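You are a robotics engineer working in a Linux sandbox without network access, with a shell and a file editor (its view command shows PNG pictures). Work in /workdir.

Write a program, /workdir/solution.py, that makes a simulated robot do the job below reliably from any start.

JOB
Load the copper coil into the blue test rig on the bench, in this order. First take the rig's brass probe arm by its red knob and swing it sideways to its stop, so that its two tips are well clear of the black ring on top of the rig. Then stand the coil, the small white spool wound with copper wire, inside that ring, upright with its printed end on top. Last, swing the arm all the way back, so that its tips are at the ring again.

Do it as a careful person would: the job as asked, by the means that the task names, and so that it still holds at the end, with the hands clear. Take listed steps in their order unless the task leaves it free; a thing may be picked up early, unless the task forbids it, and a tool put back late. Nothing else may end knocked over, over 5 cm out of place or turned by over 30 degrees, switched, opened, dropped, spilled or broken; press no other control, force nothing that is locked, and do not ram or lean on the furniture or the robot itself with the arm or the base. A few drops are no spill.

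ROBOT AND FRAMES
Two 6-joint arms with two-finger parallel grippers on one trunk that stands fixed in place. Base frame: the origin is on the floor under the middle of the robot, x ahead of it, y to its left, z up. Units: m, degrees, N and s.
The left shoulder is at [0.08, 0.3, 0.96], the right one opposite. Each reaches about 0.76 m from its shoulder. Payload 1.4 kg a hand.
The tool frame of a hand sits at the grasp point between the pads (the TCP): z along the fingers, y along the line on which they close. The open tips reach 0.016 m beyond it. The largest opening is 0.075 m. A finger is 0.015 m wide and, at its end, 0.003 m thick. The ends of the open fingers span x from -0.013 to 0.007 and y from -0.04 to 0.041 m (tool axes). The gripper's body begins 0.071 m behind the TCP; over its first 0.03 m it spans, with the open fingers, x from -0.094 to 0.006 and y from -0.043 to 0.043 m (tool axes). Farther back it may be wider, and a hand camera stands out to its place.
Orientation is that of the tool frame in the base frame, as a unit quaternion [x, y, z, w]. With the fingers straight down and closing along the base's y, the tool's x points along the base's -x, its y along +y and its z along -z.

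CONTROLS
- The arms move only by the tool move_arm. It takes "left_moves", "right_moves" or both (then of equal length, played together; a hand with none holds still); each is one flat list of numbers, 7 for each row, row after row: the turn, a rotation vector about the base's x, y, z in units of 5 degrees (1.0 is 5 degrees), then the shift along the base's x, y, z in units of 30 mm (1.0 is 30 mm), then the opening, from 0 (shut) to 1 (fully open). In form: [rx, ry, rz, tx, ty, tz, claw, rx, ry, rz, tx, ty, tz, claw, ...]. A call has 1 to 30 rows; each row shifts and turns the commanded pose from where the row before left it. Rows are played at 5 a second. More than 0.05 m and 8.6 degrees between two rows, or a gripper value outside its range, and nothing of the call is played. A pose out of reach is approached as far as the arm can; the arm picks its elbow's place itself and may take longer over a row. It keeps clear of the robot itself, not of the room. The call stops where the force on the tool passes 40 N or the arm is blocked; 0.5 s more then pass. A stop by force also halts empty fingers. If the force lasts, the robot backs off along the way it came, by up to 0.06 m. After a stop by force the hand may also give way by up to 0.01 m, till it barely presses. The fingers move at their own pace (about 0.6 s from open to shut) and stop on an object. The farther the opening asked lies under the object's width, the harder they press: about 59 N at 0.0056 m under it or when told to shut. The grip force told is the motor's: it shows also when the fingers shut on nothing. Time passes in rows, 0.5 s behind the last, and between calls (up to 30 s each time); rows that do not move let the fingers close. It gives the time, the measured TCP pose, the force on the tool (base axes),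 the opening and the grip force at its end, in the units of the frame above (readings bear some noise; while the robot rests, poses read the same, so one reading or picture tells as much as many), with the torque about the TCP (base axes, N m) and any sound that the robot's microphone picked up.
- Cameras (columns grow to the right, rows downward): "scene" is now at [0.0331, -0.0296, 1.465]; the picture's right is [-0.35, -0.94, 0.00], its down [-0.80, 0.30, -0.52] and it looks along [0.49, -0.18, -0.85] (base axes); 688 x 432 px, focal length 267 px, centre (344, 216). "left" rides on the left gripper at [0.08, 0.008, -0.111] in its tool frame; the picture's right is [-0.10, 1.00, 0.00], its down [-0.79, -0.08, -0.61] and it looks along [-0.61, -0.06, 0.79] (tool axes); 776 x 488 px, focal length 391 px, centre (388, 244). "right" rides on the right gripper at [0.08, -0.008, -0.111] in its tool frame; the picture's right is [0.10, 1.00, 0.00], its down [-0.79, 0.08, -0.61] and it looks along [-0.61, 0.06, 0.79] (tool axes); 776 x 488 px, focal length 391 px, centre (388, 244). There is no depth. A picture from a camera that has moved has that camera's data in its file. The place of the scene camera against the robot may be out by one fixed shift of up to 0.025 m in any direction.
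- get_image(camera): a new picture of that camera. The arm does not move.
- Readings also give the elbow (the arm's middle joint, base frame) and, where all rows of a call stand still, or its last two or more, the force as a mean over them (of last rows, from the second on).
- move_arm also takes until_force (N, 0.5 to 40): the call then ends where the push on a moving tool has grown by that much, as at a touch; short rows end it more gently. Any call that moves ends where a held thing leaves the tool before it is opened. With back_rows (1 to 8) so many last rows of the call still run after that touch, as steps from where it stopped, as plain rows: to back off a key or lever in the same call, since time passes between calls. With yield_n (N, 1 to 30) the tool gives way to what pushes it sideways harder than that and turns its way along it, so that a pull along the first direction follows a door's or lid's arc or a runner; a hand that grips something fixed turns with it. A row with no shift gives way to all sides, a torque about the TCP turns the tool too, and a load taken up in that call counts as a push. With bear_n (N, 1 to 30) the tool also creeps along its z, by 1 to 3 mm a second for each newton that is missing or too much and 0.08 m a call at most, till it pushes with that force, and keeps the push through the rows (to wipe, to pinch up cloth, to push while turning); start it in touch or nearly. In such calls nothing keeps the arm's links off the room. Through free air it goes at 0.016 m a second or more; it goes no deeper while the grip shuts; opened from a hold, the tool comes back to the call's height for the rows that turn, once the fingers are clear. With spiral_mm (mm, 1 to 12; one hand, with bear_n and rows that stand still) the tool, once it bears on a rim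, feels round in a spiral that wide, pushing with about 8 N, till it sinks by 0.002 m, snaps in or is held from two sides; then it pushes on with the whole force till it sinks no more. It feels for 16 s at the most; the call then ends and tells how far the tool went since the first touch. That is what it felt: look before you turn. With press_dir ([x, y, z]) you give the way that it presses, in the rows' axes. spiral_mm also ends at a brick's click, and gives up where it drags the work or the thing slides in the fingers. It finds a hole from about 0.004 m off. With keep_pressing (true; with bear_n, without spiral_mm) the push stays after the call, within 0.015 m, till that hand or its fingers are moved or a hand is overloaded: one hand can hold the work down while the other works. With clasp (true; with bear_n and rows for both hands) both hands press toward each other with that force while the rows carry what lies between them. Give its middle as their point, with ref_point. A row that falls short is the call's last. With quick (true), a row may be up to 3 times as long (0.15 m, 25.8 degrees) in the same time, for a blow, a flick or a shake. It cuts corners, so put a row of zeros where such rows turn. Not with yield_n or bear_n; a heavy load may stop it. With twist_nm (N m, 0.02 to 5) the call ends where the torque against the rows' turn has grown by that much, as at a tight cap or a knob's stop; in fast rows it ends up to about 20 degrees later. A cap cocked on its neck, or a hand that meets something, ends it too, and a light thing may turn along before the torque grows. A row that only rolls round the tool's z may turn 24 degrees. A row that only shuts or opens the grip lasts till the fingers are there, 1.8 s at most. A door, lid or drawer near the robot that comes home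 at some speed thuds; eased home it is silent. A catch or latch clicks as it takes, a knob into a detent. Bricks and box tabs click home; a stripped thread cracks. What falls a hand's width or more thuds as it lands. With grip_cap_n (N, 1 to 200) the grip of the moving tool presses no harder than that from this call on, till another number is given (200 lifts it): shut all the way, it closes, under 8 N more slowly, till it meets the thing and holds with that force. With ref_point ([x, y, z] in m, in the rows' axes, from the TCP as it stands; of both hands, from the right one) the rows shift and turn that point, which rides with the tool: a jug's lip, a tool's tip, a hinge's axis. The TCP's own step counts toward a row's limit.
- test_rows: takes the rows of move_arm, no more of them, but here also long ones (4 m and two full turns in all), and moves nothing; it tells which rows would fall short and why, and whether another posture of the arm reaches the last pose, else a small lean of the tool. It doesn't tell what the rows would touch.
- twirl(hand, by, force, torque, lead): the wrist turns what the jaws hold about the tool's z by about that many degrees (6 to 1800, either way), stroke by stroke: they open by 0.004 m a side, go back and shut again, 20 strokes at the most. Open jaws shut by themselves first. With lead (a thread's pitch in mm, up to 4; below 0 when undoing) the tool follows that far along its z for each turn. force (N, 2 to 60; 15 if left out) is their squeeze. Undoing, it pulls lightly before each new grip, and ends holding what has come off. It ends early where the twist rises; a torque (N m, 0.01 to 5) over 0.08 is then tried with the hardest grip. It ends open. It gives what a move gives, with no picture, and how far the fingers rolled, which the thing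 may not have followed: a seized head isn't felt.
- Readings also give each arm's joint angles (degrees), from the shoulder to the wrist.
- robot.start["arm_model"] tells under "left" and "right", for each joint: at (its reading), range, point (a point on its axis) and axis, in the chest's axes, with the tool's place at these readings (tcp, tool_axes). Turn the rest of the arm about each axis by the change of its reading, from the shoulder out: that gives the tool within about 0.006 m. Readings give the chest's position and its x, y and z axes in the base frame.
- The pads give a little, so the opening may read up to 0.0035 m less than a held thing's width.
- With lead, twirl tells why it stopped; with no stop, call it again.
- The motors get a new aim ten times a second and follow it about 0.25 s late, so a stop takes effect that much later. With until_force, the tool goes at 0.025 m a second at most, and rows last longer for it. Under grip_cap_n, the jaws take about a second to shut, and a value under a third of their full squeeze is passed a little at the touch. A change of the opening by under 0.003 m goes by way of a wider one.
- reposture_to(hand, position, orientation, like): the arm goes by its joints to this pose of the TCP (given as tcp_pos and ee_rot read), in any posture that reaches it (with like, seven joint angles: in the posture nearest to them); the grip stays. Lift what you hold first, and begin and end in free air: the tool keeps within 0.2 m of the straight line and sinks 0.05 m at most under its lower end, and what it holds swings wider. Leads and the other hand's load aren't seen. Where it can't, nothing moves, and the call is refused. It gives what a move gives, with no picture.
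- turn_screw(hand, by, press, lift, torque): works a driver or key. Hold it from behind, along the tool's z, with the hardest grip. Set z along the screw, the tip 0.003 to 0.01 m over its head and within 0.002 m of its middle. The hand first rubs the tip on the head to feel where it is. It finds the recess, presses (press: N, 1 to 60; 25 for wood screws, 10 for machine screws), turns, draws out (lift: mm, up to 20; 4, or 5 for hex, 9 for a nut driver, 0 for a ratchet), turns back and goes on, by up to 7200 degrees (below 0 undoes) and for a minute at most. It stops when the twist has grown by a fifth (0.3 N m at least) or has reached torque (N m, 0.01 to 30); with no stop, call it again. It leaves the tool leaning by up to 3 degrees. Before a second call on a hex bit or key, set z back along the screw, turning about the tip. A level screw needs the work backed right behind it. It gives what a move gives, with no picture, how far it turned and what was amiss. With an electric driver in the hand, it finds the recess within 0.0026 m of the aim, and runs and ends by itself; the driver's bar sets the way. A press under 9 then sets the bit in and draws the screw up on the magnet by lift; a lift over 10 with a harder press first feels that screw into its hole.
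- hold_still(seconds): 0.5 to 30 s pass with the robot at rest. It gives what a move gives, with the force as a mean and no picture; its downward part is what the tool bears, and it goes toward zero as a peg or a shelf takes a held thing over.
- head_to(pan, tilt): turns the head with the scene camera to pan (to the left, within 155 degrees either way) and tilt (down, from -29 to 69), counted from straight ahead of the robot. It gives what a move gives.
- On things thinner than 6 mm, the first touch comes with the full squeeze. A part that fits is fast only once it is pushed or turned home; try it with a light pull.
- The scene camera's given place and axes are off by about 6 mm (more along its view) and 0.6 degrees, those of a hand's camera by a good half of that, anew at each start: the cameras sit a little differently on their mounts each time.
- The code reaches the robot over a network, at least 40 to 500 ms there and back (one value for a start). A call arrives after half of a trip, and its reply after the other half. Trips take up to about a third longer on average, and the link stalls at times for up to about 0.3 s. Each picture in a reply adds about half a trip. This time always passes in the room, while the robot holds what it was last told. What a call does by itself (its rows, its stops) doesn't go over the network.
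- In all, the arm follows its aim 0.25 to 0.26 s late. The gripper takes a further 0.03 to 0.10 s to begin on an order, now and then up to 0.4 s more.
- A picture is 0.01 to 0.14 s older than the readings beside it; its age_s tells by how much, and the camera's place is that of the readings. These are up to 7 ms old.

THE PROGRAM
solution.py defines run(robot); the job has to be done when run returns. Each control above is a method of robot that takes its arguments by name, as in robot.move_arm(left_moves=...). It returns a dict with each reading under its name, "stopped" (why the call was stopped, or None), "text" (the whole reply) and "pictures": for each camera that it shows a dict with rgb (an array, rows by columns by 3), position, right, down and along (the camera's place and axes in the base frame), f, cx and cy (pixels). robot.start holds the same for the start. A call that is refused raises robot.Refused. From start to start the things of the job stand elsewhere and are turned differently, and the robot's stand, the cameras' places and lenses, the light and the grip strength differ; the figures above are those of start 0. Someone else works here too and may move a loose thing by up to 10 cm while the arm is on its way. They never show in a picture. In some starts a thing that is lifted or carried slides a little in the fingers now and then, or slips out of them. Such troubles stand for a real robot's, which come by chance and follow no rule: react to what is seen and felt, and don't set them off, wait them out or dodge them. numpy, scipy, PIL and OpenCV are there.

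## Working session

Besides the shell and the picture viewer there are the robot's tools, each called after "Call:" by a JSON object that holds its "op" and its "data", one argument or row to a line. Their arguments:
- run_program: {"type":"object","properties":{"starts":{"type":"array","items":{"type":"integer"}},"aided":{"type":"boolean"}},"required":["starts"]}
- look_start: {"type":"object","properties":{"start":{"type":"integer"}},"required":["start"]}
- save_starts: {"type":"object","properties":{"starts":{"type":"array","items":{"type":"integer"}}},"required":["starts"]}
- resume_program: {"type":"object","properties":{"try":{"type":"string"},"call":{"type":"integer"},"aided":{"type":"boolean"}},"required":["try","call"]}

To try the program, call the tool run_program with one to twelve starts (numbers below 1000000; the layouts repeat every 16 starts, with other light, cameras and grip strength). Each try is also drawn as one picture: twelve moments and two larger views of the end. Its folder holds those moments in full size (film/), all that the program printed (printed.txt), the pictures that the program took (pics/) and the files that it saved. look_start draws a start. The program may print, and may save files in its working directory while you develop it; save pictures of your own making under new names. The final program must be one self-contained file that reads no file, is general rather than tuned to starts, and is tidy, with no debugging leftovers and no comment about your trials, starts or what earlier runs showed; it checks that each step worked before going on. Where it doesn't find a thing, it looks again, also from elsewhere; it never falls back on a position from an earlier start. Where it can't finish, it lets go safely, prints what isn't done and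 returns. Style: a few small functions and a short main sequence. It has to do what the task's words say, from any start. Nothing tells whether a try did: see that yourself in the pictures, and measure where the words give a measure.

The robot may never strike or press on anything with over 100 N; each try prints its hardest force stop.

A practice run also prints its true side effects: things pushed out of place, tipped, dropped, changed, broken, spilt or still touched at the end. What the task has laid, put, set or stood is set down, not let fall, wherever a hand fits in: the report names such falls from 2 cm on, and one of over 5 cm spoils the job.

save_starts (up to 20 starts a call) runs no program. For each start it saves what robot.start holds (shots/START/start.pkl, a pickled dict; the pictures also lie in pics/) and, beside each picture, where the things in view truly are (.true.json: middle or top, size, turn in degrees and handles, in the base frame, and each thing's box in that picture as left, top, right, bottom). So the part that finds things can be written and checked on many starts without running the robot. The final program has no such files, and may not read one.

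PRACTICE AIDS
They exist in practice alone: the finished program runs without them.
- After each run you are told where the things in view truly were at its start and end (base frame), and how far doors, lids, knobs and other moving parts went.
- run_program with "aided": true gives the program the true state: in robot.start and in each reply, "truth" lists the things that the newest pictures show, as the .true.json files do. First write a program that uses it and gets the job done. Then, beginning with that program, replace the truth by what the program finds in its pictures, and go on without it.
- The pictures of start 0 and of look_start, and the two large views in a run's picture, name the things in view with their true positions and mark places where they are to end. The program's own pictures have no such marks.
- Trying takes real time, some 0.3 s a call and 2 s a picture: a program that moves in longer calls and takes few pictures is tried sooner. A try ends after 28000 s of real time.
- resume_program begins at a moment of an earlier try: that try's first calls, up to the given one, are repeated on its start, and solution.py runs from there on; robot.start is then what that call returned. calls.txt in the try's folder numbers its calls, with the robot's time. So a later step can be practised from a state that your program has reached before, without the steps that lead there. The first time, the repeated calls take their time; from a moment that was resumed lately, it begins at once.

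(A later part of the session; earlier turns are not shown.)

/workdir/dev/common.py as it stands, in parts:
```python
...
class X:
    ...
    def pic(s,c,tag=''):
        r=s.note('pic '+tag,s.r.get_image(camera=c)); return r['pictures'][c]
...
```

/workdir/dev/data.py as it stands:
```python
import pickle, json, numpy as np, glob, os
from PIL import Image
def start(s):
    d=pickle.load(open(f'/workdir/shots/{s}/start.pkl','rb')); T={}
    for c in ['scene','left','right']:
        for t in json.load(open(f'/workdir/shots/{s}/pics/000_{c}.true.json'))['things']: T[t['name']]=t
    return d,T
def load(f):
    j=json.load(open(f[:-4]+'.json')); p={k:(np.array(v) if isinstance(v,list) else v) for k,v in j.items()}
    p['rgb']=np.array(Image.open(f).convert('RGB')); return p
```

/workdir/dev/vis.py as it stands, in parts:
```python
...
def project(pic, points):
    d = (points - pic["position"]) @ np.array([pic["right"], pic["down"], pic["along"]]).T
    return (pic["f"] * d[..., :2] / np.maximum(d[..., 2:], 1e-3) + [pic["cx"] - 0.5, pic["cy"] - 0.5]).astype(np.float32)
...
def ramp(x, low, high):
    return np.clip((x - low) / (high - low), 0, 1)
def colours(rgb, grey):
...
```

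View /tmp/a.png

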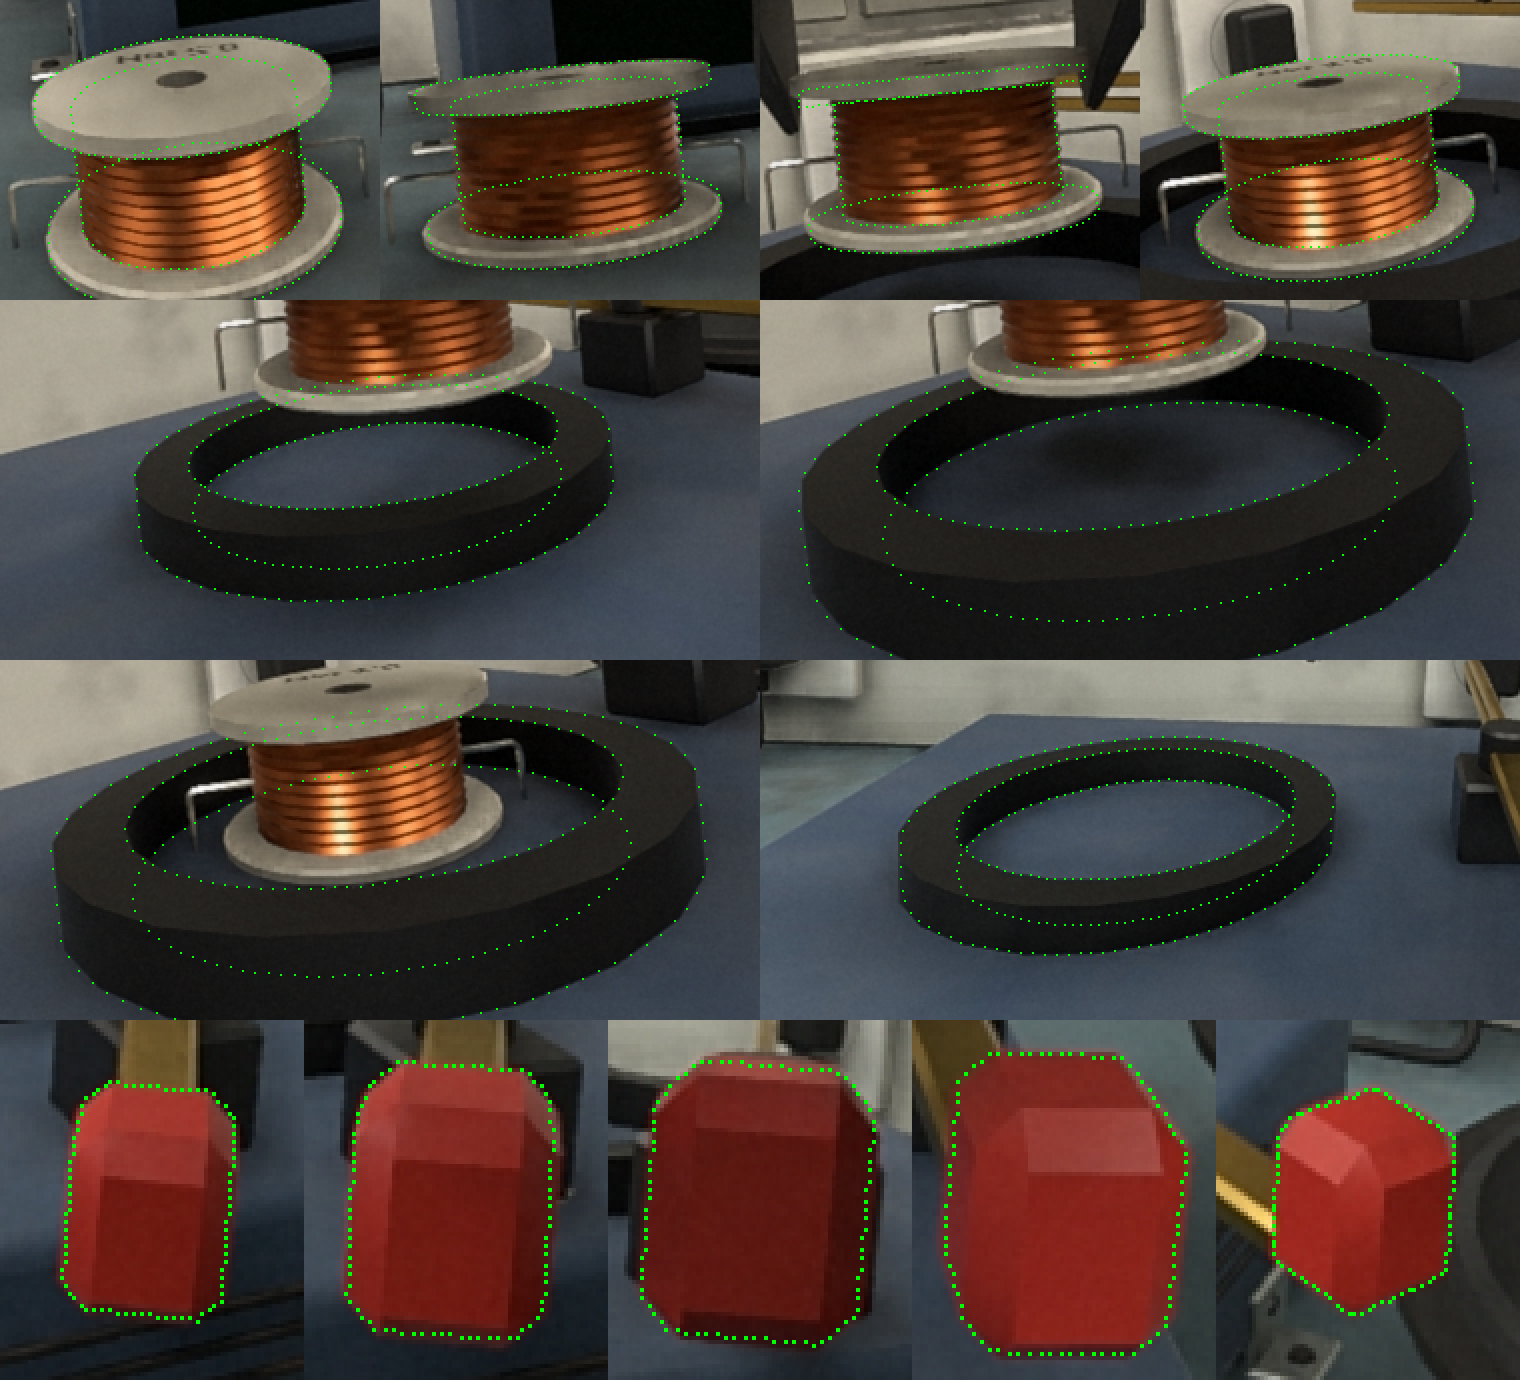

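```bash
cd /workdir && cat > dev/t4.py <<'EOF'
import sys; sys.path.insert(0,'/workdir/dev')
from data import *; from vis import *
from scipy.optimize import least_squares
log=pickle.load(open('/workdir/runs/005_start0/log.pkl','rb'))
obs={'left':{-1:[(237,108),(255,160),(256,300),(183,203)],1:[(641,74),(628,118),(646,300),(714,155)]},
     'right':{-1:[(192,39),(199,80),(183,250),(115,118)],1:[(598,78),(578,120),(576,300),(662,168)]}}
for tag,r in log:
    if tag!='pic ready': continue
    side=list(r['pictures'])[0]; pic=dict(r['pictures'][side]); p=np.array(r[side+'_tcp_pos']); R=Rotation.from_quat(r[side+'_ee_rot'])
    pic['position']=R.inv().apply(pic['position']-p)
    for k in('right','down','along'): pic[k]=R.inv().apply(pic[k])
    px=lambda q:np.array(q)/2+[180,160]-.5
    tips=np.array([[.006,-.0385,.014],[.006,.0385,.014]])
    def pr(P):
        d=(P-pic['position'])@np.array([pic['right'],pic['down'],pic['along']]).T; return pic['f']*d[:,:2]/d[:,2:]+[pic['cx']-.5,pic['cy']-.5]
    s=least_squares(lambda t:(pr(tips+t)-[px(obs[side][-1][0]),px(obs[side][1][0])]).ravel(),np.zeros(3)); print(side,s.x.round(4),s.fun.round(1))
    o=pic['position']-s.x
    for sg in(-1,1):
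        out=[]
        for i,q in enumerate(obs[side][sg][1:]):
            u,v=px(q)+.5; d=pic['along']+(u-pic['cx'])/pic['f']*pic['right']+(v-pic['cy'])/pic['f']*pic['down']
            t=(sg*.0375-o[1])/d[1] if i<2 else (.006-o[0])/d[0]
            out.append((o+t*d).round(4))
        print('  ',sg,*out)
EOF
python3 dev/t4.py
cat > dev/t5.py <<'EOF'
import sys; sys.path.insert(0,'/workdir/dev')
from data import *; from vis import *
CELL=.002
def plan_view(pic,image,z):
    x,y=np.meshgrid(np.arange(.15,.85,CELL),np.arange(-.6,.6,CELL),indexing='ij')
    places=np.dstack([x,y,np.full_like(x,z)])
    return places,cv2.remap(image.astype(np.float32),project(pic,places),None,cv2.INTER_LINEAR,borderMode=cv2.BORDER_REPLICATE)
def band(view,inner,outer):
    a=np.arange(-40,41)*CELL; r=np.hypot(a,a[:,None]); k=((r>=inner)&(r<=outer)).astype(np.float32)
    return cv2.filter2D(view,-1,k/k.sum())
def peak(places,score):
    i=np.unravel_index(score.argmax(),score.shape)
    second=np.where(np.linalg.norm(places-places[i],axis=2)>.05,score,-9).max()
    return places[i],float(score[i]),float(second)
for s in range(16):
    d,T=start(s); pic=d['pictures']['scene']; rgb=pic['rgb'].astype(np.float32)
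    r,g,b=cv2.split(rgb); v=rgb.max(2)
    blue=ramp((b-r)/(v+25),.08,.22)
    P,L=plan_view(pic,np.log(b+15),.944)
    ring,s1,s2=peak(P,np.minimum(band(L,.030,.038),band(L,.066,.072))-band(L,.047,.056))
    red=ramp((r-g-1.7*np.maximum(g-b,0))/(v+25),.1,.45)
    P,L=plan_view(pic,red,.978); near=np.linalg.norm(P-ring,axis=2)<.25
    knob,k1,k2=peak(P,band(L,0,.012)*near)
    P,L=plan_view(pic,ramp((np.minimum(r,g)-b)/(v+25),.1,.35),.968)
    head=np.radians(np.arange(-60,120,.5)); 
    m=(L>.5)&(np.linalg.norm(P-knob,axis=2)<.24)&(np.linalg.norm(P-ring,axis=2)<.2)
    pts=P[m][:,:2].astype(np.float32); vx,vy,x0,y0=cv2.fitLine(pts,cv2.DIST_HUBER,0.004,1e-4,1e-4).ravel(); hd=np.degrees(np.arctan2(vy,vx))
    P,L=plan_view(pic,np.log(rgb.min(2)+15),.888); near=np.abs(P[...,1]-ring[1])<.45
    coil,c1,c2=peak(P,(band(L,.008,.024)-band(L,.036,.046))*near)
    e=lambda a,b:((a-b)[:2]*1000).round()
    print(s,'ring',e(ring,T['driver test rig cradle']['top']),f'{s1:.2f} {s2:.2f}','knob',e(knob,T['driver test rig contact arm']['handles'][0]),f'{k1:.2f} {k2:.2f}',f'hd {hd:.1f} {m.sum()} gamma {np.degrees(np.arctan2(*(ring-knob)[1::-1]))-hd:.1f}','coil',e(coil,T['inductor coil']['centre']),f'{c1:.2f} {c2:.2f}')
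EOF
python3 dev/t5.py
```

```text
left [-0.0049  0.0031  0.0014] [-0.  -0.1  0.   0.1]
   -1 [-0.006  -0.0375  0.0129] [-0.023  -0.0375 -0.0092] [ 0.006  -0.0425 -0.0139]
   1 [-0.0058  0.0375  0.0169] [-0.032   0.0375 -0.0077] [ 0.006   0.0442 -0.012 ]
right [ 0.0004 -0.0036  0.0052] [-0.1  1.   0.1 -1. ]
   -1 [-0.0018 -0.0375  0.013 ] [-0.0259 -0.0375 -0.0086] [ 0.006  -0.0447 -0.0123]
   1 [-0.0056  0.0375  0.0158] [-0.028   0.0375 -0.0125] [ 0.006   0.0438 -0.0142]
0 ring [8. 4.] 0.89 0.31 knob [18.  5.] 0.97 0.37 hd 59.5 809 gamma 18.9 coil [14.  2.] 0.74 0.74
1 ring [-28.   6.] 0.86 0.38 knob [-22.  13.] 0.96 0.29 hd 59.0 789 gamma 18.0 coil [-20.   2.] 1.07 0.55
2 ring [-2.  2.] 0.96 0.39 knob [4. 1.] 0.96 0.11 hd 59.3 654 gamma 18.2 coil [8. 1.] 1.17 0.53
3 ring [-32. -14.] 0.92 0.34 knob [-28.  -9.] 0.96 0.23 hd 59.2 695 gamma 17.3 coil [-24. -14.] 0.67 0.62
4 ring [-20. -20.] 0.80 0.30 knob [-10. -17.] 0.99 0.53 hd 60.0 610 gamma 18.4 coil [ -8. -20.] 0.81 0.51
5 ring [-6. 12.] 0.91 0.32 knob [2. 7.] 0.98 0.40 hd 59.5 631 gamma 18.8 coil [-4. 11.] 0.80 0.62
6 ring [ -6. -16.] 0.86 0.35 knob [  4. -15.] 0.98 0.33 hd 59.9 634 gamma 18.6 coil [ 12. -18.] 0.91 0.65
7 ring [-18. -14.] 0.95 0.32 knob [-10. -11.] 0.97 0.36 hd 59.4 605 gamma 18.4 coil [121. 370.] 0.74 0.73
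8 ring [-4.  2.] 0.87 0.31 knob [4. 5.] 0.94 0.10 hd 59.9 772 gamma 17.9 coil [-276.  263.] 0.67 0.64
9 ring [-22.  24.] 0.81 0.30 knob [-14.  29.] 0.92 0.36 hd 60.0 656 gamma 17.7 coil [-10.  24.] 0.73 0.55
10 ring [-10. -10.] 0.92 0.32 knob [-6. -5.] 0.97 0.33 hd 58.9 561 gamma 17.7 coil [-220.  284.] 0.75 0.67
11 ring [-28. -20.] 0.92 0.34 knob [-20. -15.] 0.95 0.25 hd 59.0 567 gamma 18.6 coil [-19. -17.] 0.66 0.57
12 ring [8. 0.] 0.85 0.29 knob [16.  3.] 0.98 0.43 hd 59.2 584 gamma 18.6 coil [-223.  193.] 0.58 0.58
13 ring [ 8. 12.] 0.90 0.35 knob [14.  7.] 0.99 0.37 hd 58.8 744 gamma 18.9 coil [14. 11.] 0.83 0.53
14 ring [-10.  16.] 0.90 0.34 knob [ 0. 21.] 0.97 0.23 hd 59.1 608 gamma 19.1 coil [-1. 18.] 0.58 0.55
15 ring [-12. -14.] 0.92 0.33 knob [ -4. -15.] 0.97 0.35 hd 59.4 390 gamma 18.7 coil [ -9. -14.] 0.81 0.48
```

```bash
cd /workdir && cat > dev/core.py <<'EOF'
"""Load the copper coil into the test rig: swing the probe arm clear, stand the coil in the ring, swing it back.

The scene camera finds things roughly. The hand cameras then fit each thing's outline and guide the last
centimetres, since the arms' readings are off by some millimetres and degrees. Units: m, degrees, N.
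"""
import cv2
import numpy as np
from scipy.spatial import ConvexHull
from scipy.spatial.transform import Rotation

UP = np.array([0.0, 0.0, 1.0])

# Sizes of the bench, the rig and the coil.
BENCH_Z, RIG_Z, BAR_Z, KNOB_Z = 0.86, 0.935, 0.968, 0.978
RING_INNER, RING_OUTER, RING_HEIGHT = 0.046, 0.058, 0.012
KNOB_HALF, KNOB_TO_PIVOT, ARM_TRAVEL = np.array([0.01, 0.01, 0.012]), 0.1, 60.0
COIL_RADIUS, COIL_HALF, FLANGE, WINDING = 0.028, 0.014, 0.003, 0.0215

# The end of one open finger, in tool axes.
FINGER = np.array([[6, 37.5, 14], [6, 39.5, 13.5], [-5, 37.5, 15], [-27, 37.5, -9], [6, 44, -13]]) / 1000
MAX_OPENING = 0.075
CELL = 0.002


class Trouble(Exception):
    """A step did not work out."""


# ---------------------------------------------------------------- geometry

def ahead(yaw):
    return np.array([np.cos(np.radians(yaw)), np.sin(np.radians(yaw)), 0.0])


def bearing(vector):
    return np.degrees(np.arctan2(vector[1], vector[0]))


def attitude(yaw, lean):
    """A hand that closes level, faces toward yaw and leans its fingers forward from straight down."""
    return Rotation.from_euler("ZY", [yaw, 180 - lean], degrees=True)


def drum(radius, low, high):
    return np.array([radius * ahead(yaw) + z * UP for z in (low, high) for yaw in np.arange(0, 360, 7.5)])


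def bevelled_block(half, bevel):
    signs = np.array([[x, y, z] for x in (-1, 1) for y in (-1, 1) for z in (-1, 1)])
    return np.vstack([signs * (half - bevel * (1 - axis)) for axis in np.eye(3)])


# ---------------------------------------------------------------- pictures

def project(pic, points):
    seen = (points - pic["position"]) @ np.array([pic["right"], pic["down"], pic["along"]]).T
    pixels = pic["f"] * seen[..., :2] / np.maximum(seen[..., 2:], 1e-3) + [pic["cx"] - 0.5, pic["cy"] - 0.5]
    return pixels.astype(np.float32)


def sample(image, pixels):
    return cv2.remap(image, pixels, None, cv2.INTER_LINEAR)


def ramp(x, low, high):
    return np.clip((x - low) / (high - low), 0, 1)


def with_colours(pic, grey):
    """Add a map from 0 to 1 for each colour of the job; grey is how a neutral surface looks in this picture."""
    rgb = cv2.GaussianBlur((pic["rgb"] * (grey.mean() / grey) / 255).astype(np.float32), (0, 0), 0.7)
    r, g, b = cv2.split(rgb)
    hue, saturation, value = cv2.split(cv2.cvtColor(rgb, cv2.COLOR_RGB2HSV))
    scale = value + 0.1
    blue = ramp((b - r) / scale, 0.08, 0.22)
    light = ramp(value / np.percentile(value, 90), 0.25, 0.42)
    return dict(pic, blue=blue, value=value, black=(1 - blue) * (1 - light),
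                white=(1 - blue) * light * ramp(saturation, 0.45, 0.25),
                red=ramp((r - g - 1.7 * np.maximum(g - b, 0)) / scale, 0.1, 0.45),
                brass=ramp((g - b) / scale, 0.1, 0.3) * ramp(hue, 70, 60),
                copper=ramp(np.abs(hue - 19), 17, 11) * ramp((r - b) / scale, 0.15, 0.45))


def outline(pic, solid, count=60):
    """Evenly spaced points on the outline of a convex solid, and their outward normals in the picture."""
    pixels = project(pic, solid)
    start = ConvexHull(pixels).vertices
    end = np.roll(start, -1)
    edges = pixels[end] - pixels[start]
    lengths = np.linalg.norm(edges, axis=1)
    at = np.interp(np.linspace(0, lengths.sum(), count, endpoint=False),
                   np.r_[0, lengths.cumsum()], np.arange(len(start) + 1))
    i, part = at.astype(int), (at % 1)[:, None]
    normals = (edges / lengths[:, None])[i, ::-1] * np.float32([1, -1])
    return solid[start[i]] * (1 - part) + solid[end[i]] * part, normals


def tilts(poses):
    return Rotation.from_rotvec(poses[..., 3:] @ np.eye(3)[:2])


def match(pic, parts, poses, gap):
    """How well each pose (x, y, z and two tilts) puts the parts' outlines between their inner and outer colours."""
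    first, turns, score = tilts(poses[0]), tilts(poses).as_matrix().transpose(0, 2, 1), 0
    for solid, inside, outside in parts:
        points, normals = outline(pic, first.apply(solid) + poses[0, :3])
        pixels = project(pic, first.inv().apply(points - poses[0, :3]) @ turns + poses[:, None, :3])
        inner = sample(cv2.GaussianBlur(inside, (0, 0), gap / 2), pixels - gap * normals)
        outer = sample(cv2.GaussianBlur(outside, (0, 0), gap / 2), pixels + gap * normals)
        score += (inner * outer).mean(axis=1) / len(parts)
    return score


def fit(pic, parts, guess, spread, tilt, least, name):
    """The place and tilt of a thing near guess, by a random search that narrows round its best poses."""
    rng = np.random.default_rng(0)
    poses = rng.normal(np.r_[guess, 0, 0], [spread] * 3 + [np.radians(tilt)] * 2, (8000, 5))
    poses[0] = np.r_[guess, 0, 0]
    for gap in np.geomspace(9, 1.5, 14).tolist():
        score = match(pic, parts, poses, gap)
        best = poses[np.argsort(-score)[:40]]
        ray = best[0, :3] - pic["position"]
        noise = rng.normal(0, 0.6 * gap / pic["f"], (800, 6))
        steps = np.c_[noise[:, :3] * np.linalg.norm(ray) + 4 * noise[:, 5:] * ray, 0.7 * tilt * noise[:, 3:5]]
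        poses = np.vstack([best, np.tile(best, (20, 1)) + steps])
    if score.max() < least:
        raise Trouble(f"the hand camera does not see the {name}")
    pose = best[:10].mean(axis=0)
    return pose[:3], tilts(pose)


def see_knob(pic, guess, yaw, spread):
    knob = Rotation.from_euler("z", yaw, degrees=True).apply(bevelled_block(KNOB_HALF, 0.003))
    return fit(pic, [(knob, pic["red"], 1 - pic["red"])], guess, spread, 0.5, 0.3, "knob")[0]


def see_coil(pic, guess, spread):
    inner, white, copper = COIL_HALF - FLANGE, pic["white"], pic["copper"]
    parts = [(drum(COIL_RADIUS, inner, COIL_HALF), white, 1 - white),
             (drum(COIL_RADIUS, -COIL_HALF, -inner), white, 1 - white),
             (drum(WINDING, -inner, inner), copper, 1 - copper)]
    return fit(pic, parts, guess, spread, 3, 0.22, "coil")


def see_ring(pic, guess, spread):
    black, blue = pic["black"], pic["blue"]
    parts = [(drum(RING_OUTER, 0, RING_HEIGHT), black, blue),
             (drum(RING_INNER, RING_HEIGHT, RING_HEIGHT), blue, black),
             (drum(RING_INNER, 0, 0), blue, black)]
    return fit(pic, parts, guess, spread, 3, 0.05, "ring")


# ---------------------------------------------------------------- the scene camera

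def plan_view(pic, image, z):
    """A grid of places on the level z, and the image as seen there from straight above."""
    x, y = np.meshgrid(np.arange(0.15, 0.85, CELL), np.arange(-0.6, 0.6, CELL), indexing="ij")
    places = np.dstack([x, y, np.full_like(x, z)])
    return places, sample(image, project(pic, places))


def band(view, inner, outer):
    """The mean of a plan view between two radii round each place."""
    steps = np.arange(-40, 41) * CELL
    radius = np.hypot(steps, steps[:, None])
    kernel = ((radius >= inner) & (radius <= outer)).astype(np.float32)
    return cv2.filter2D(view, -1, kernel / kernel.sum())


def within(places, centre, radius):
    return np.linalg.norm((places - centre)[..., :2], axis=-1) < radius


def peak(places, score, least, name):
    if score.max() < least:
        raise Trouble(f"the scene camera does not see the {name}")
    return places.reshape(-1, 3)[score.argmax()]


def find_ring(pic):
    """The middle of the ring's floor: a dark band with blue inside and outside."""
    places, light = plan_view(pic, np.log(pic["value"] + 0.06), RIG_Z + 0.005)
    _, blue = plan_view(pic, pic["blue"], RIG_Z + 0.005)
    contrast = np.minimum(band(light, 0.03, 0.038), band(light, 0.066, 0.072)) - band(light, 0.047, 0.056)
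    return peak(places, contrast * band(blue, 0.066, 0.072), 0.3, "ring") - 0.005 * UP


def find_arm(pic, ring):
    """The red knob, and the yaw of the brass bar from the knob toward the tips."""
    places, red = plan_view(pic, pic["red"], KNOB_Z)
    _, brass = plan_view(pic, pic["brass"], KNOB_Z)
    score = band(red, 0, 0.012) * (band(brass, 0.02, 0.04) > 0.02) * within(places, ring, 0.25)
    knob = peak(places, score, 0.4, "knob")
    places, brass = plan_view(pic, pic["brass"], BAR_Z)
    bar = places[(brass > 0.5) & within(places, knob, 0.24) & within(places, ring, 0.2)]
    if len(bar) < 100:
        raise Trouble("the scene camera does not see the probe arm")
    line = cv2.fitLine(bar[:, :2].astype(np.float32), cv2.DIST_WELSCH, 0.01, 1e-4, 1e-4).ravel()[:2]
    return knob, bearing(line * np.sign(line @ (bar.mean(axis=0) - knob)[:2]))


def find_coil(pic, ring):
    """The middle of the coil, on the bench or on the rig: a white disc with copper beneath."""
    bright = pic["white"] * ramp(pic["value"] / np.median(pic["value"]), 1.2, 1.6)
    levels = []
    for floor in (BENCH_Z, RIG_Z):
        places, white = plan_view(pic, bright, floor + 2 * COIL_HALF)
        _, copper = plan_view(pic, pic["copper"], floor + 2 * COIL_HALF)
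        on_rig = (np.abs(places - ring)[..., :2] < [0.12, 0.125]).all(axis=2)
        score = (band(white, 0.008, 0.026) - band(white, 0.032, 0.046)) * ramp(band(copper, 0, 0.045), 0, 0.01)
        levels.append((places, score * (on_rig == (floor == RIG_Z)) * within(places, ring, 0.45)))
    places, scores = map(np.array, zip(*levels))
    return peak(places, scores, 0.4, "coil") - COIL_HALF * UP


class Scene:
    """The head camera. shift is what a hand camera has shown its places to be off by."""

    def __init__(self, robot):
        self.robot, self.shift = robot, np.zeros(3)

    def survey(self, find):
        """The ring and what find makes of the picture; the head turns elsewhere until both are seen."""
        for pan, tilt in ((0, 52), (15, 45), (-15, 60)):
            self.robot.head_to(pan=pan, tilt=tilt)
            pic = self.robot.get_image(camera="scene")["pictures"]["scene"]
            rgb = pic["rgb"].reshape(-1, 3)
            pic = with_colours(dict(pic, position=pic["position"] + self.shift),
                               np.median(rgb[rgb.min(axis=1) > np.percentile(rgb.min(axis=1), 80)], axis=0))
            try:
                ring = find_ring(pic)
                return ring, find(pic, ring)
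            except Trouble as trouble:
                failure = trouble
        raise failure


# ---------------------------------------------------------------- the hands

class Hand:
    def __init__(self, robot, side):
        self.robot, self.side, self.reading = robot, side, robot.start
        self.opening, self.camera_shift = 1.0, np.zeros(3)
        self.shoulder = np.add(robot.start["chest position"], robot.start["arm_model"][side]["point"][0])

    @property
    def position(self):
        return np.array(self.reading[self.side + "_tcp_pos"])

    @property
    def rotation(self):
        return Rotation.from_quat(self.reading[self.side + "_ee_rot"])

    @property
    def width(self):
        return self.reading[self.side + "_grip_width"]

    def reach_to(self, place):
        return np.linalg.norm((place - self.shoulder)[:2])

    def play(self, turn, shift, count, **options):
        """Turn (a rotation vector) and shift the hand in so many even rows."""
        row = [*(np.divide(turn, 5 * count)), *(np.divide(shift, 0.03 * count)), self.opening]
        self.reading = self.robot.move_arm(**{self.side + "_moves": [float(x) for x in row] * count}, **options)
        if self.reading["stopped"]:
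            raise Trouble(f"the {self.side} hand was stopped: {self.reading['stopped']}")

    def move(self, place, rotation=None, step=0.03, tolerance=0.012):
        """Go straight to a pose, and make up for what the soft joints leave over."""
        rotation = rotation or self.rotation
        for _ in range(4):
            shift, turn = place - self.position, (rotation * self.rotation.inv()).as_rotvec(degrees=True)
            count = np.ceil(max(np.linalg.norm(shift) / step, np.linalg.norm(turn) / (200 * step), 1))
            self.play(turn, shift, int(min(count, 30)))
            if np.linalg.norm(place - self.position) < tolerance:
                return
        if np.linalg.norm(place - self.position) > tolerance + 0.006:
            raise Trouble(f"the {self.side} hand does not get to its place")

    def grip(self, opening, force=30):
        self.opening = opening / MAX_OPENING
        self.play(np.zeros(3), np.zeros(3), 2, grip_cap_n=force)

    def look(self):
        pic = self.robot.get_image(camera=self.side)["pictures"][self.side]
        gripper_grey = np.median(pic["rgb"][-38:-8, 300:480], axis=(0, 1))
        return with_colours(dict(pic, position=pic["position"] - self.rotation.apply(self.camera_shift)), gripper_grey)

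    def park(self):
        """Rise clear of the bench, then wait beside it with open fingers, out of the scene camera's view."""
        lean = np.degrees(np.arccos(np.clip(-self.rotation.apply(UP)[2], -1, 1)))
        rise = max(1.03 - self.position[2], 0) * UP
        if lean < 15:
            self.move(self.position + rise, attitude(0, 15))
        elif rise.any():
            self.move(self.position + rise - 0.3 * rise[2] * ahead(bearing(self.rotation.apply(UP))), tolerance=0.02)
        self.opening = 1.0
        self.move(np.array([0.33, 1.2 * self.shoulder[1], 1.12]), attitude(0, 50), tolerance=0.02)

    def calibrate(self):
        """Find where the camera sits on this hand, from its picture of the open fingers."""
        pic = self.look()
        wall = ramp(pic["value"] / np.percentile(pic["value"], 90), 0.3, 0.6)
        parts = [(self.rotation.apply(FINGER * [1, sign, 1]), 1 - wall, wall) for sign in (-1, 1)]
        seen, _ = fit(pic, parts, self.position, 0.004, 0.2, 0.2, "fingers")
        self.camera_shift += self.rotation.inv().apply(seen - self.position)


# ---------------------------------------------------------------- the probe arm

def take_knob(hand, scene, knob, yaw):
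    rotation = attitude(yaw, 45)
    hand.move(knob - 0.04 * ahead(yaw) + 0.065 * UP, rotation)
    seen = see_knob(hand.look(), knob, yaw, 0.018)
    hand.move(seen - 0.01 * ahead(yaw) + 0.038 * UP, rotation, tolerance=0.004)
    for _ in range(3):
        seen = see_knob(hand.look(), seen, yaw, 0.006)
        if np.linalg.norm(seen - hand.position) < 0.004:
            break
        hand.move(seen, rotation, step=0.012, tolerance=0.0025)
    hand.grip(0, force=15)
    if abs(hand.width - 2 * KNOB_HALF[1]) > 0.004:
        raise Trouble("the fingers missed the knob")
    scene.shift += (hand.position - knob) * [1, 1, 0]


def swing_arm(hand, scene, goal):
    """Swing the probe arm by its knob against the stop at which its bar points toward the yaw goal."""
    _, (knob, yaw) = scene.survey(find_arm)
    try:
        take_knob(hand, scene, knob, yaw)
        turn = goal - yaw
        hand.play(turn * UP, np.zeros(3), int(abs(turn) / 3) + 1, ref_point=(KNOB_TO_PIVOT * ahead(yaw)).tolist())
        before, onward = hand.position, ahead(goal - 90 * np.sign(turn))
        hand.play(np.zeros(3), 0.012 * onward, 4)
        at_stop = (hand.position - before) @ onward < 0.008
    finally:
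        hand.grip(MAX_OPENING)
        hand.park()
    _, (_, yaw) = scene.survey(find_arm)
    if not at_stop or abs(goal - yaw) > 4:
        raise Trouble("the probe arm is not at its stop")


# ---------------------------------------------------------------- the coil

def pick_coil(hand, coil, yaw, lean):
    """Grip the coil deep from above, looking again before each move in case it has been shifted."""
    rotation, grasp = attitude(yaw, lean), 0.007 * UP - 0.003 * ahead(yaw)
    view = coil - 0.03 * ahead(yaw) + 0.11 * UP
    hand.move(view + 0.04 * UP, attitude(yaw, 30))
    hand.move(view, attitude(yaw, 25))
    coil, _ = see_coil(hand.look(), coil, 0.015)
    hand.move(coil - 0.025 * ahead(yaw) + 0.06 * UP, rotation, tolerance=0.005)
    coil, _ = see_coil(hand.look(), coil, 0.01)
    hand.move(coil + grasp + 0.035 * UP, rotation, step=0.015, tolerance=0.003)
    for _ in range(3):
        coil, _ = see_coil(hand.look(), coil, 0.006)
        if np.linalg.norm(coil + grasp - hand.position) < 0.004:
            break
        hand.move(coil + grasp, rotation, step=0.012, tolerance=0.0025)
    hand.grip(0, force=35)
    if abs(hand.width - 2 * COIL_RADIUS) > 0.004:
        raise Trouble("the fingers missed the coil")


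def held_coil(hand, pic):
    if abs(hand.width - 2 * COIL_RADIUS) > 0.006:
        raise Trouble("the coil has left the fingers")
    return see_coil(pic, hand.position - 0.007 * UP, 0.006)[0]


def place_coil(hand, ring, yaw, lean):
    """Carry the held coil in over the rig's front, line it up with the ring and set it down."""
    rotation, level = attitude(yaw, lean), (RIG_Z + 0.06) * UP
    hand.move(hand.position * [1, 1, 0] + level - 0.015 * ahead(0), step=0.02)
    hand.move(ring * [1, 1, 0] + level - 0.16 * ahead(min(yaw, 0)), rotation, step=0.025)
    hand.move(ring * [1, 1, 0] + level - 0.06 * ahead(yaw), rotation, step=0.02)
    for height, spread in ((0.025, 0.012), (-0.002, 0.006)):
        pic = hand.look()
        coil = held_coil(hand, pic)
        ring, tilt = see_ring(pic, ring, spread)
        goal = ring + tilt.apply((COIL_HALF + height) * UP)
        hand.move(hand.position + goal - coil, rotation, step=0.01, tolerance=0.003)
    hand.grip(0.07)


def load_coil(hands, scene, rig_yaw):
    ring, coil = scene.survey(find_coil)
    hand = min(hands, key=lambda h: max(h.reach_to(ring), h.reach_to(coil) + 0.05) - 0.01 * (h.side == "left"))
    lean = max(48, 50 + 200 * (hand.reach_to(ring) - 0.618))
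    try:
        pick_coil(hand, coil, rig_yaw, lean)
        place_coil(hand, ring, np.clip(bearing(ring - hand.shoulder), rig_yaw - 30, rig_yaw + 15), lean)
    finally:
        hand.grip(0.07)
        hand.park()
    ring, coil = scene.survey(find_coil)
    if np.linalg.norm(coil - ring - COIL_HALF * UP) > 0.016:
        raise Trouble("the coil is not in the ring")


# ---------------------------------------------------------------- the job

def attempt(step, *arguments, tries=4):
    for left in reversed(range(tries)):
        try:
            return step(*arguments)
        except Trouble as trouble:
            if not left:
                raise
            print(f"Trying again: {trouble}.")


def run(robot):
    hands = _, right = Hand(robot, "left"), Hand(robot, "right")
    scene = Scene(robot)
    for hand in hands:
        hand.park()
        hand.calibrate()
    ring, (knob, shut) = scene.survey(find_arm)
    clear = shut - ARM_TRAVEL * np.sign(np.cross(ahead(shut), ring - knob)[2])
    attempt(swing_arm, right, scene, clear)
    attempt(load_coil, hands, scene, clear)
    attempt(swing_arm, right, scene, shut)
EOF
cat > dev/wrap.py <<'EOF'


# ================= development logging only =================
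import pickle as _pk, traceback as _tb, builtins as _bi
_L=open('dev.txt','w'); _FITS=[]; _T={}
def _log(*a): _bi.print(*a,file=_L); _L.flush()
def print(*a): _log('PRINT',*a); _bi.print(*a)
def _r(v,k=1000): return np.round(np.array(v)*k).astype(int).tolist()
def _tr():
    c=_T.get('inductor coil'); a=_T.get('driver test rig contact arm')
    return (f" | coil {_r(c['centre'])} tilt {c.get('tilt')}" if c else '')+(f" arm {a['now']}" if a else '')
class _R:
    def __init__(s,r): s.r=r; s.start=r.start; s.Refused=r.Refused; s.n=0
    def __getattr__(s,name):
        def call(**k):
            out=getattr(s.r,name)(**k); s.n+=1
            for t in out.get('truth',[]): _T[t['name']]=t
            if name=='move_arm':
                h='left' if 'left_moves' in k else 'right'; R=Rotation.from_quat(out[h+'_ee_rot']); z=R.apply([0,0,1]); y=R.apply([0,1,0])
                ex=[l for l in out['text'].split('\n') if not l.startswith(('time','left_','right_','chest','head pan')) and 'joints allow' not in l]
                _log(f"{s.n} t={out['time']} {h[0]} n={len(k[h+'_moves'])//7} p={_r(out[h+'_tcp_pos'])} yaw={np.degrees(np.arctan2(-y[0],y[1])):.0f} lean={np.degrees(np.arccos(min(1,-z[2]))):.0f} F={_r(out[h+'_ft_force'],1)} w={out[h+'_grip_width']}"+_tr(),*ex)
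            _T['n']=s.n
            return out
        return call
_fit=fit; _match=match; _S=[0]
def match(*a):
    s=_match(*a); _S[0]=s.max(); return s
def fit(pic,parts,guess,spread,tilt,least,name,*a,**k):
    c,R=_fit(pic,parts,guess,spread,tilt,-1,name,*a,**k)
    _log(f"   FIT {name} #{len(_FITS)} at={_r(c)} d={_r(c-guess)} tilt={_r(R.as_rotvec(degrees=True)[:2],1)} score={_S[0]:.2f}"+_tr())
    _FITS.append(dict(name=name,pic={k:pic[k] for k in('position','right','down','along','f','cx','cy')},jpg=cv2.imencode('.png',pic['rgb'])[1],solids=[p[0] for p in parts],guess=guess,spread=spread,c=c,rv=R.as_rotvec(),score=_S[0],call=_T.get('n'),truth=dict(_T)))
    if _S[0]<least: raise Trouble(f"the hand camera does not see the {name}")
    return c,R
_peak=peak
def peak(places,score,least,name):
    p=places.reshape(-1,3)[score.argmax()]; sec=np.where(within(places,p,.06),-9,score).max()
    _log(f"   PEAK {name} at={_r(p)} score={score.max():.2f} second={sec:.2f}"+_tr())
    return _peak(places,score,least,name)
_fa=find_arm
def find_arm(*a):
    o=_fa(*a); _log(f"   ARMYAW {o[1]:.1f}"); return o
_run=run
def run(robot):
    try: _run(_R(robot))
    except Exception: _log(_tb.format_exc()); raise
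    finally: _pk.dump(_FITS,open('fits.pkl','wb'))
EOF
cat dev/core.py dev/wrap.py > solution.py
cat > dev/t6.py <<'EOF'
import sys; sys.path.insert(0,'/workdir/dev')
from data import *; import core; from core import *
_p=core.peak
def pk(places,score,least,name):
    p=places.reshape(-1,3)[score.argmax()]; sec=np.where(within(places,p,.06),-9,score).max(); print(f'{name} {score.max():.2f}/{sec:.2f}',end=' '); return p
core.peak=pk
class R:
    def __init__(s,p): s.p=p
    def head_to(s,**k): pass
    def get_image(s,camera): return {'pictures':{camera:s.p}}
for s in range(16):
    d,T=start(s); sc=Scene(R(d['pictures']['scene']))
    ring,((k,y),c)=sc.survey(lambda p,r:(find_arm(p,r),find_coil(p,r)))
    e=lambda a,b:((a-b)*1000).round()
    print(s,e(ring,T['driver test rig cradle']['top']),e(k,T['driver test rig contact arm']['handles'][0]),round(y,1),e(c,T['inductor coil']['centre']))
sc=Scene(R(load('runs/005_start0/pics/085_scene.png'))); print(sc.survey(lambda p,r:(find_arm(p,r),find_coil(p,r))))
EOF
python3 dev/t6.py
```

```text
ring 0.74/0.17 knob 0.99/0.00 coil 0.94/0.46 0 [14.  4.  0.] [20.  5.  0.] 59.8 [16.  4.  0.]
ring 0.72/0.24 knob 0.97/0.00 coil 0.65/0.39 1 [-24.   8.   0.] [-22.  13.   0.] 59.0 [-20.   4.   0.]
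ring 0.85/0.23 knob 0.98/0.00 coil 0.57/0.28 2 [2. 2. 0.] [6. 1. 0.] 59.2 [ 2. -1.  0.]
ring 0.79/0.22 knob 0.98/0.00 coil 0.36/0.23 3 [-28. -14.   0.] [-24. -11.   0.] 59.3 [-22. -12.   0.]
ring 0.69/0.18 knob 0.98/0.00 coil 0.94/0.29 4 [-16. -18.   0.] [-10. -17.   0.] 60.1 [-14. -18.   0.]
ring 0.75/0.18 knob 0.99/0.00 coil 0.09/0.07 5 [-2. 12.  0.] [4. 7. 0.] 59.5 [-144.  -37.    0.]
ring 0.79/0.21 knob 0.98/0.00 coil 0.38/0.29 6 [ -2. -16.   0.] [  4. -15.   0.] 59.8 [  2. -18.   0.]
ring 0.87/0.19 knob 0.99/0.00 coil 0.49/0.14 7 [-14. -12.   0.] [-10. -11.   0.] 59.4 [-27. -16.   0.]
ring 0.75/0.18 knob 0.98/0.00 coil 0.96/0.14 8 [0. 2. 0.] [6. 3. 0.] 59.9 [ 4. -1.  0.]
ring 0.68/0.21 knob 0.95/0.00 coil 0.94/0.36 9 [-18.  24.   0.] [-14.  29.   0.] 60.1 [-10.  24.   0.]
ring 0.78/0.21 knob 0.98/0.00 coil 0.63/0.09 10 [-6. -8.  0.] [-4. -7.  0.] 58.9 [-14. -10.   0.]
ring 0.73/0.23 knob 0.97/0.00 coil 0.39/0.37 11 [-24. -20.   0.] [-20. -15.   0.] 59.6 [-19. -15.   0.]
ring 0.72/0.19 knob 0.98/0.00 coil 0.90/0.14 12 [14.  2.  0.] [16.  1.  0.] 59.3 [15. -1.  0.]
ring 0.82/0.19 knob 0.99/0.00 coil 0.87/0.40 13 [14. 12.  0.] [14.  7.  0.] 58.8 [ 8. 11.  0.]
ring 0.82/0.21 knob 0.98/0.00 coil 0.41/0.33 14 [-6. 18.  0.] [ 0. 21.  0.] 59.3 [-3. 18.  0.]
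ring 0.79/0.19 knob 0.99/0.00 coil 0.82/0.26 15 [ -6. -14.   0.] [ -4. -15.   0.] 59.4 [-15. -12.   0.]
ring 0.52/0.18 knob 0.97/0.00 coil 0.95/0.37 (array([0.566, 0.006, 0.935]), ((array([ 0.464, -0.104,  0.978]), np.float64(-1.266716732041606)), array([0.574, 0.002, 0.949])))
```

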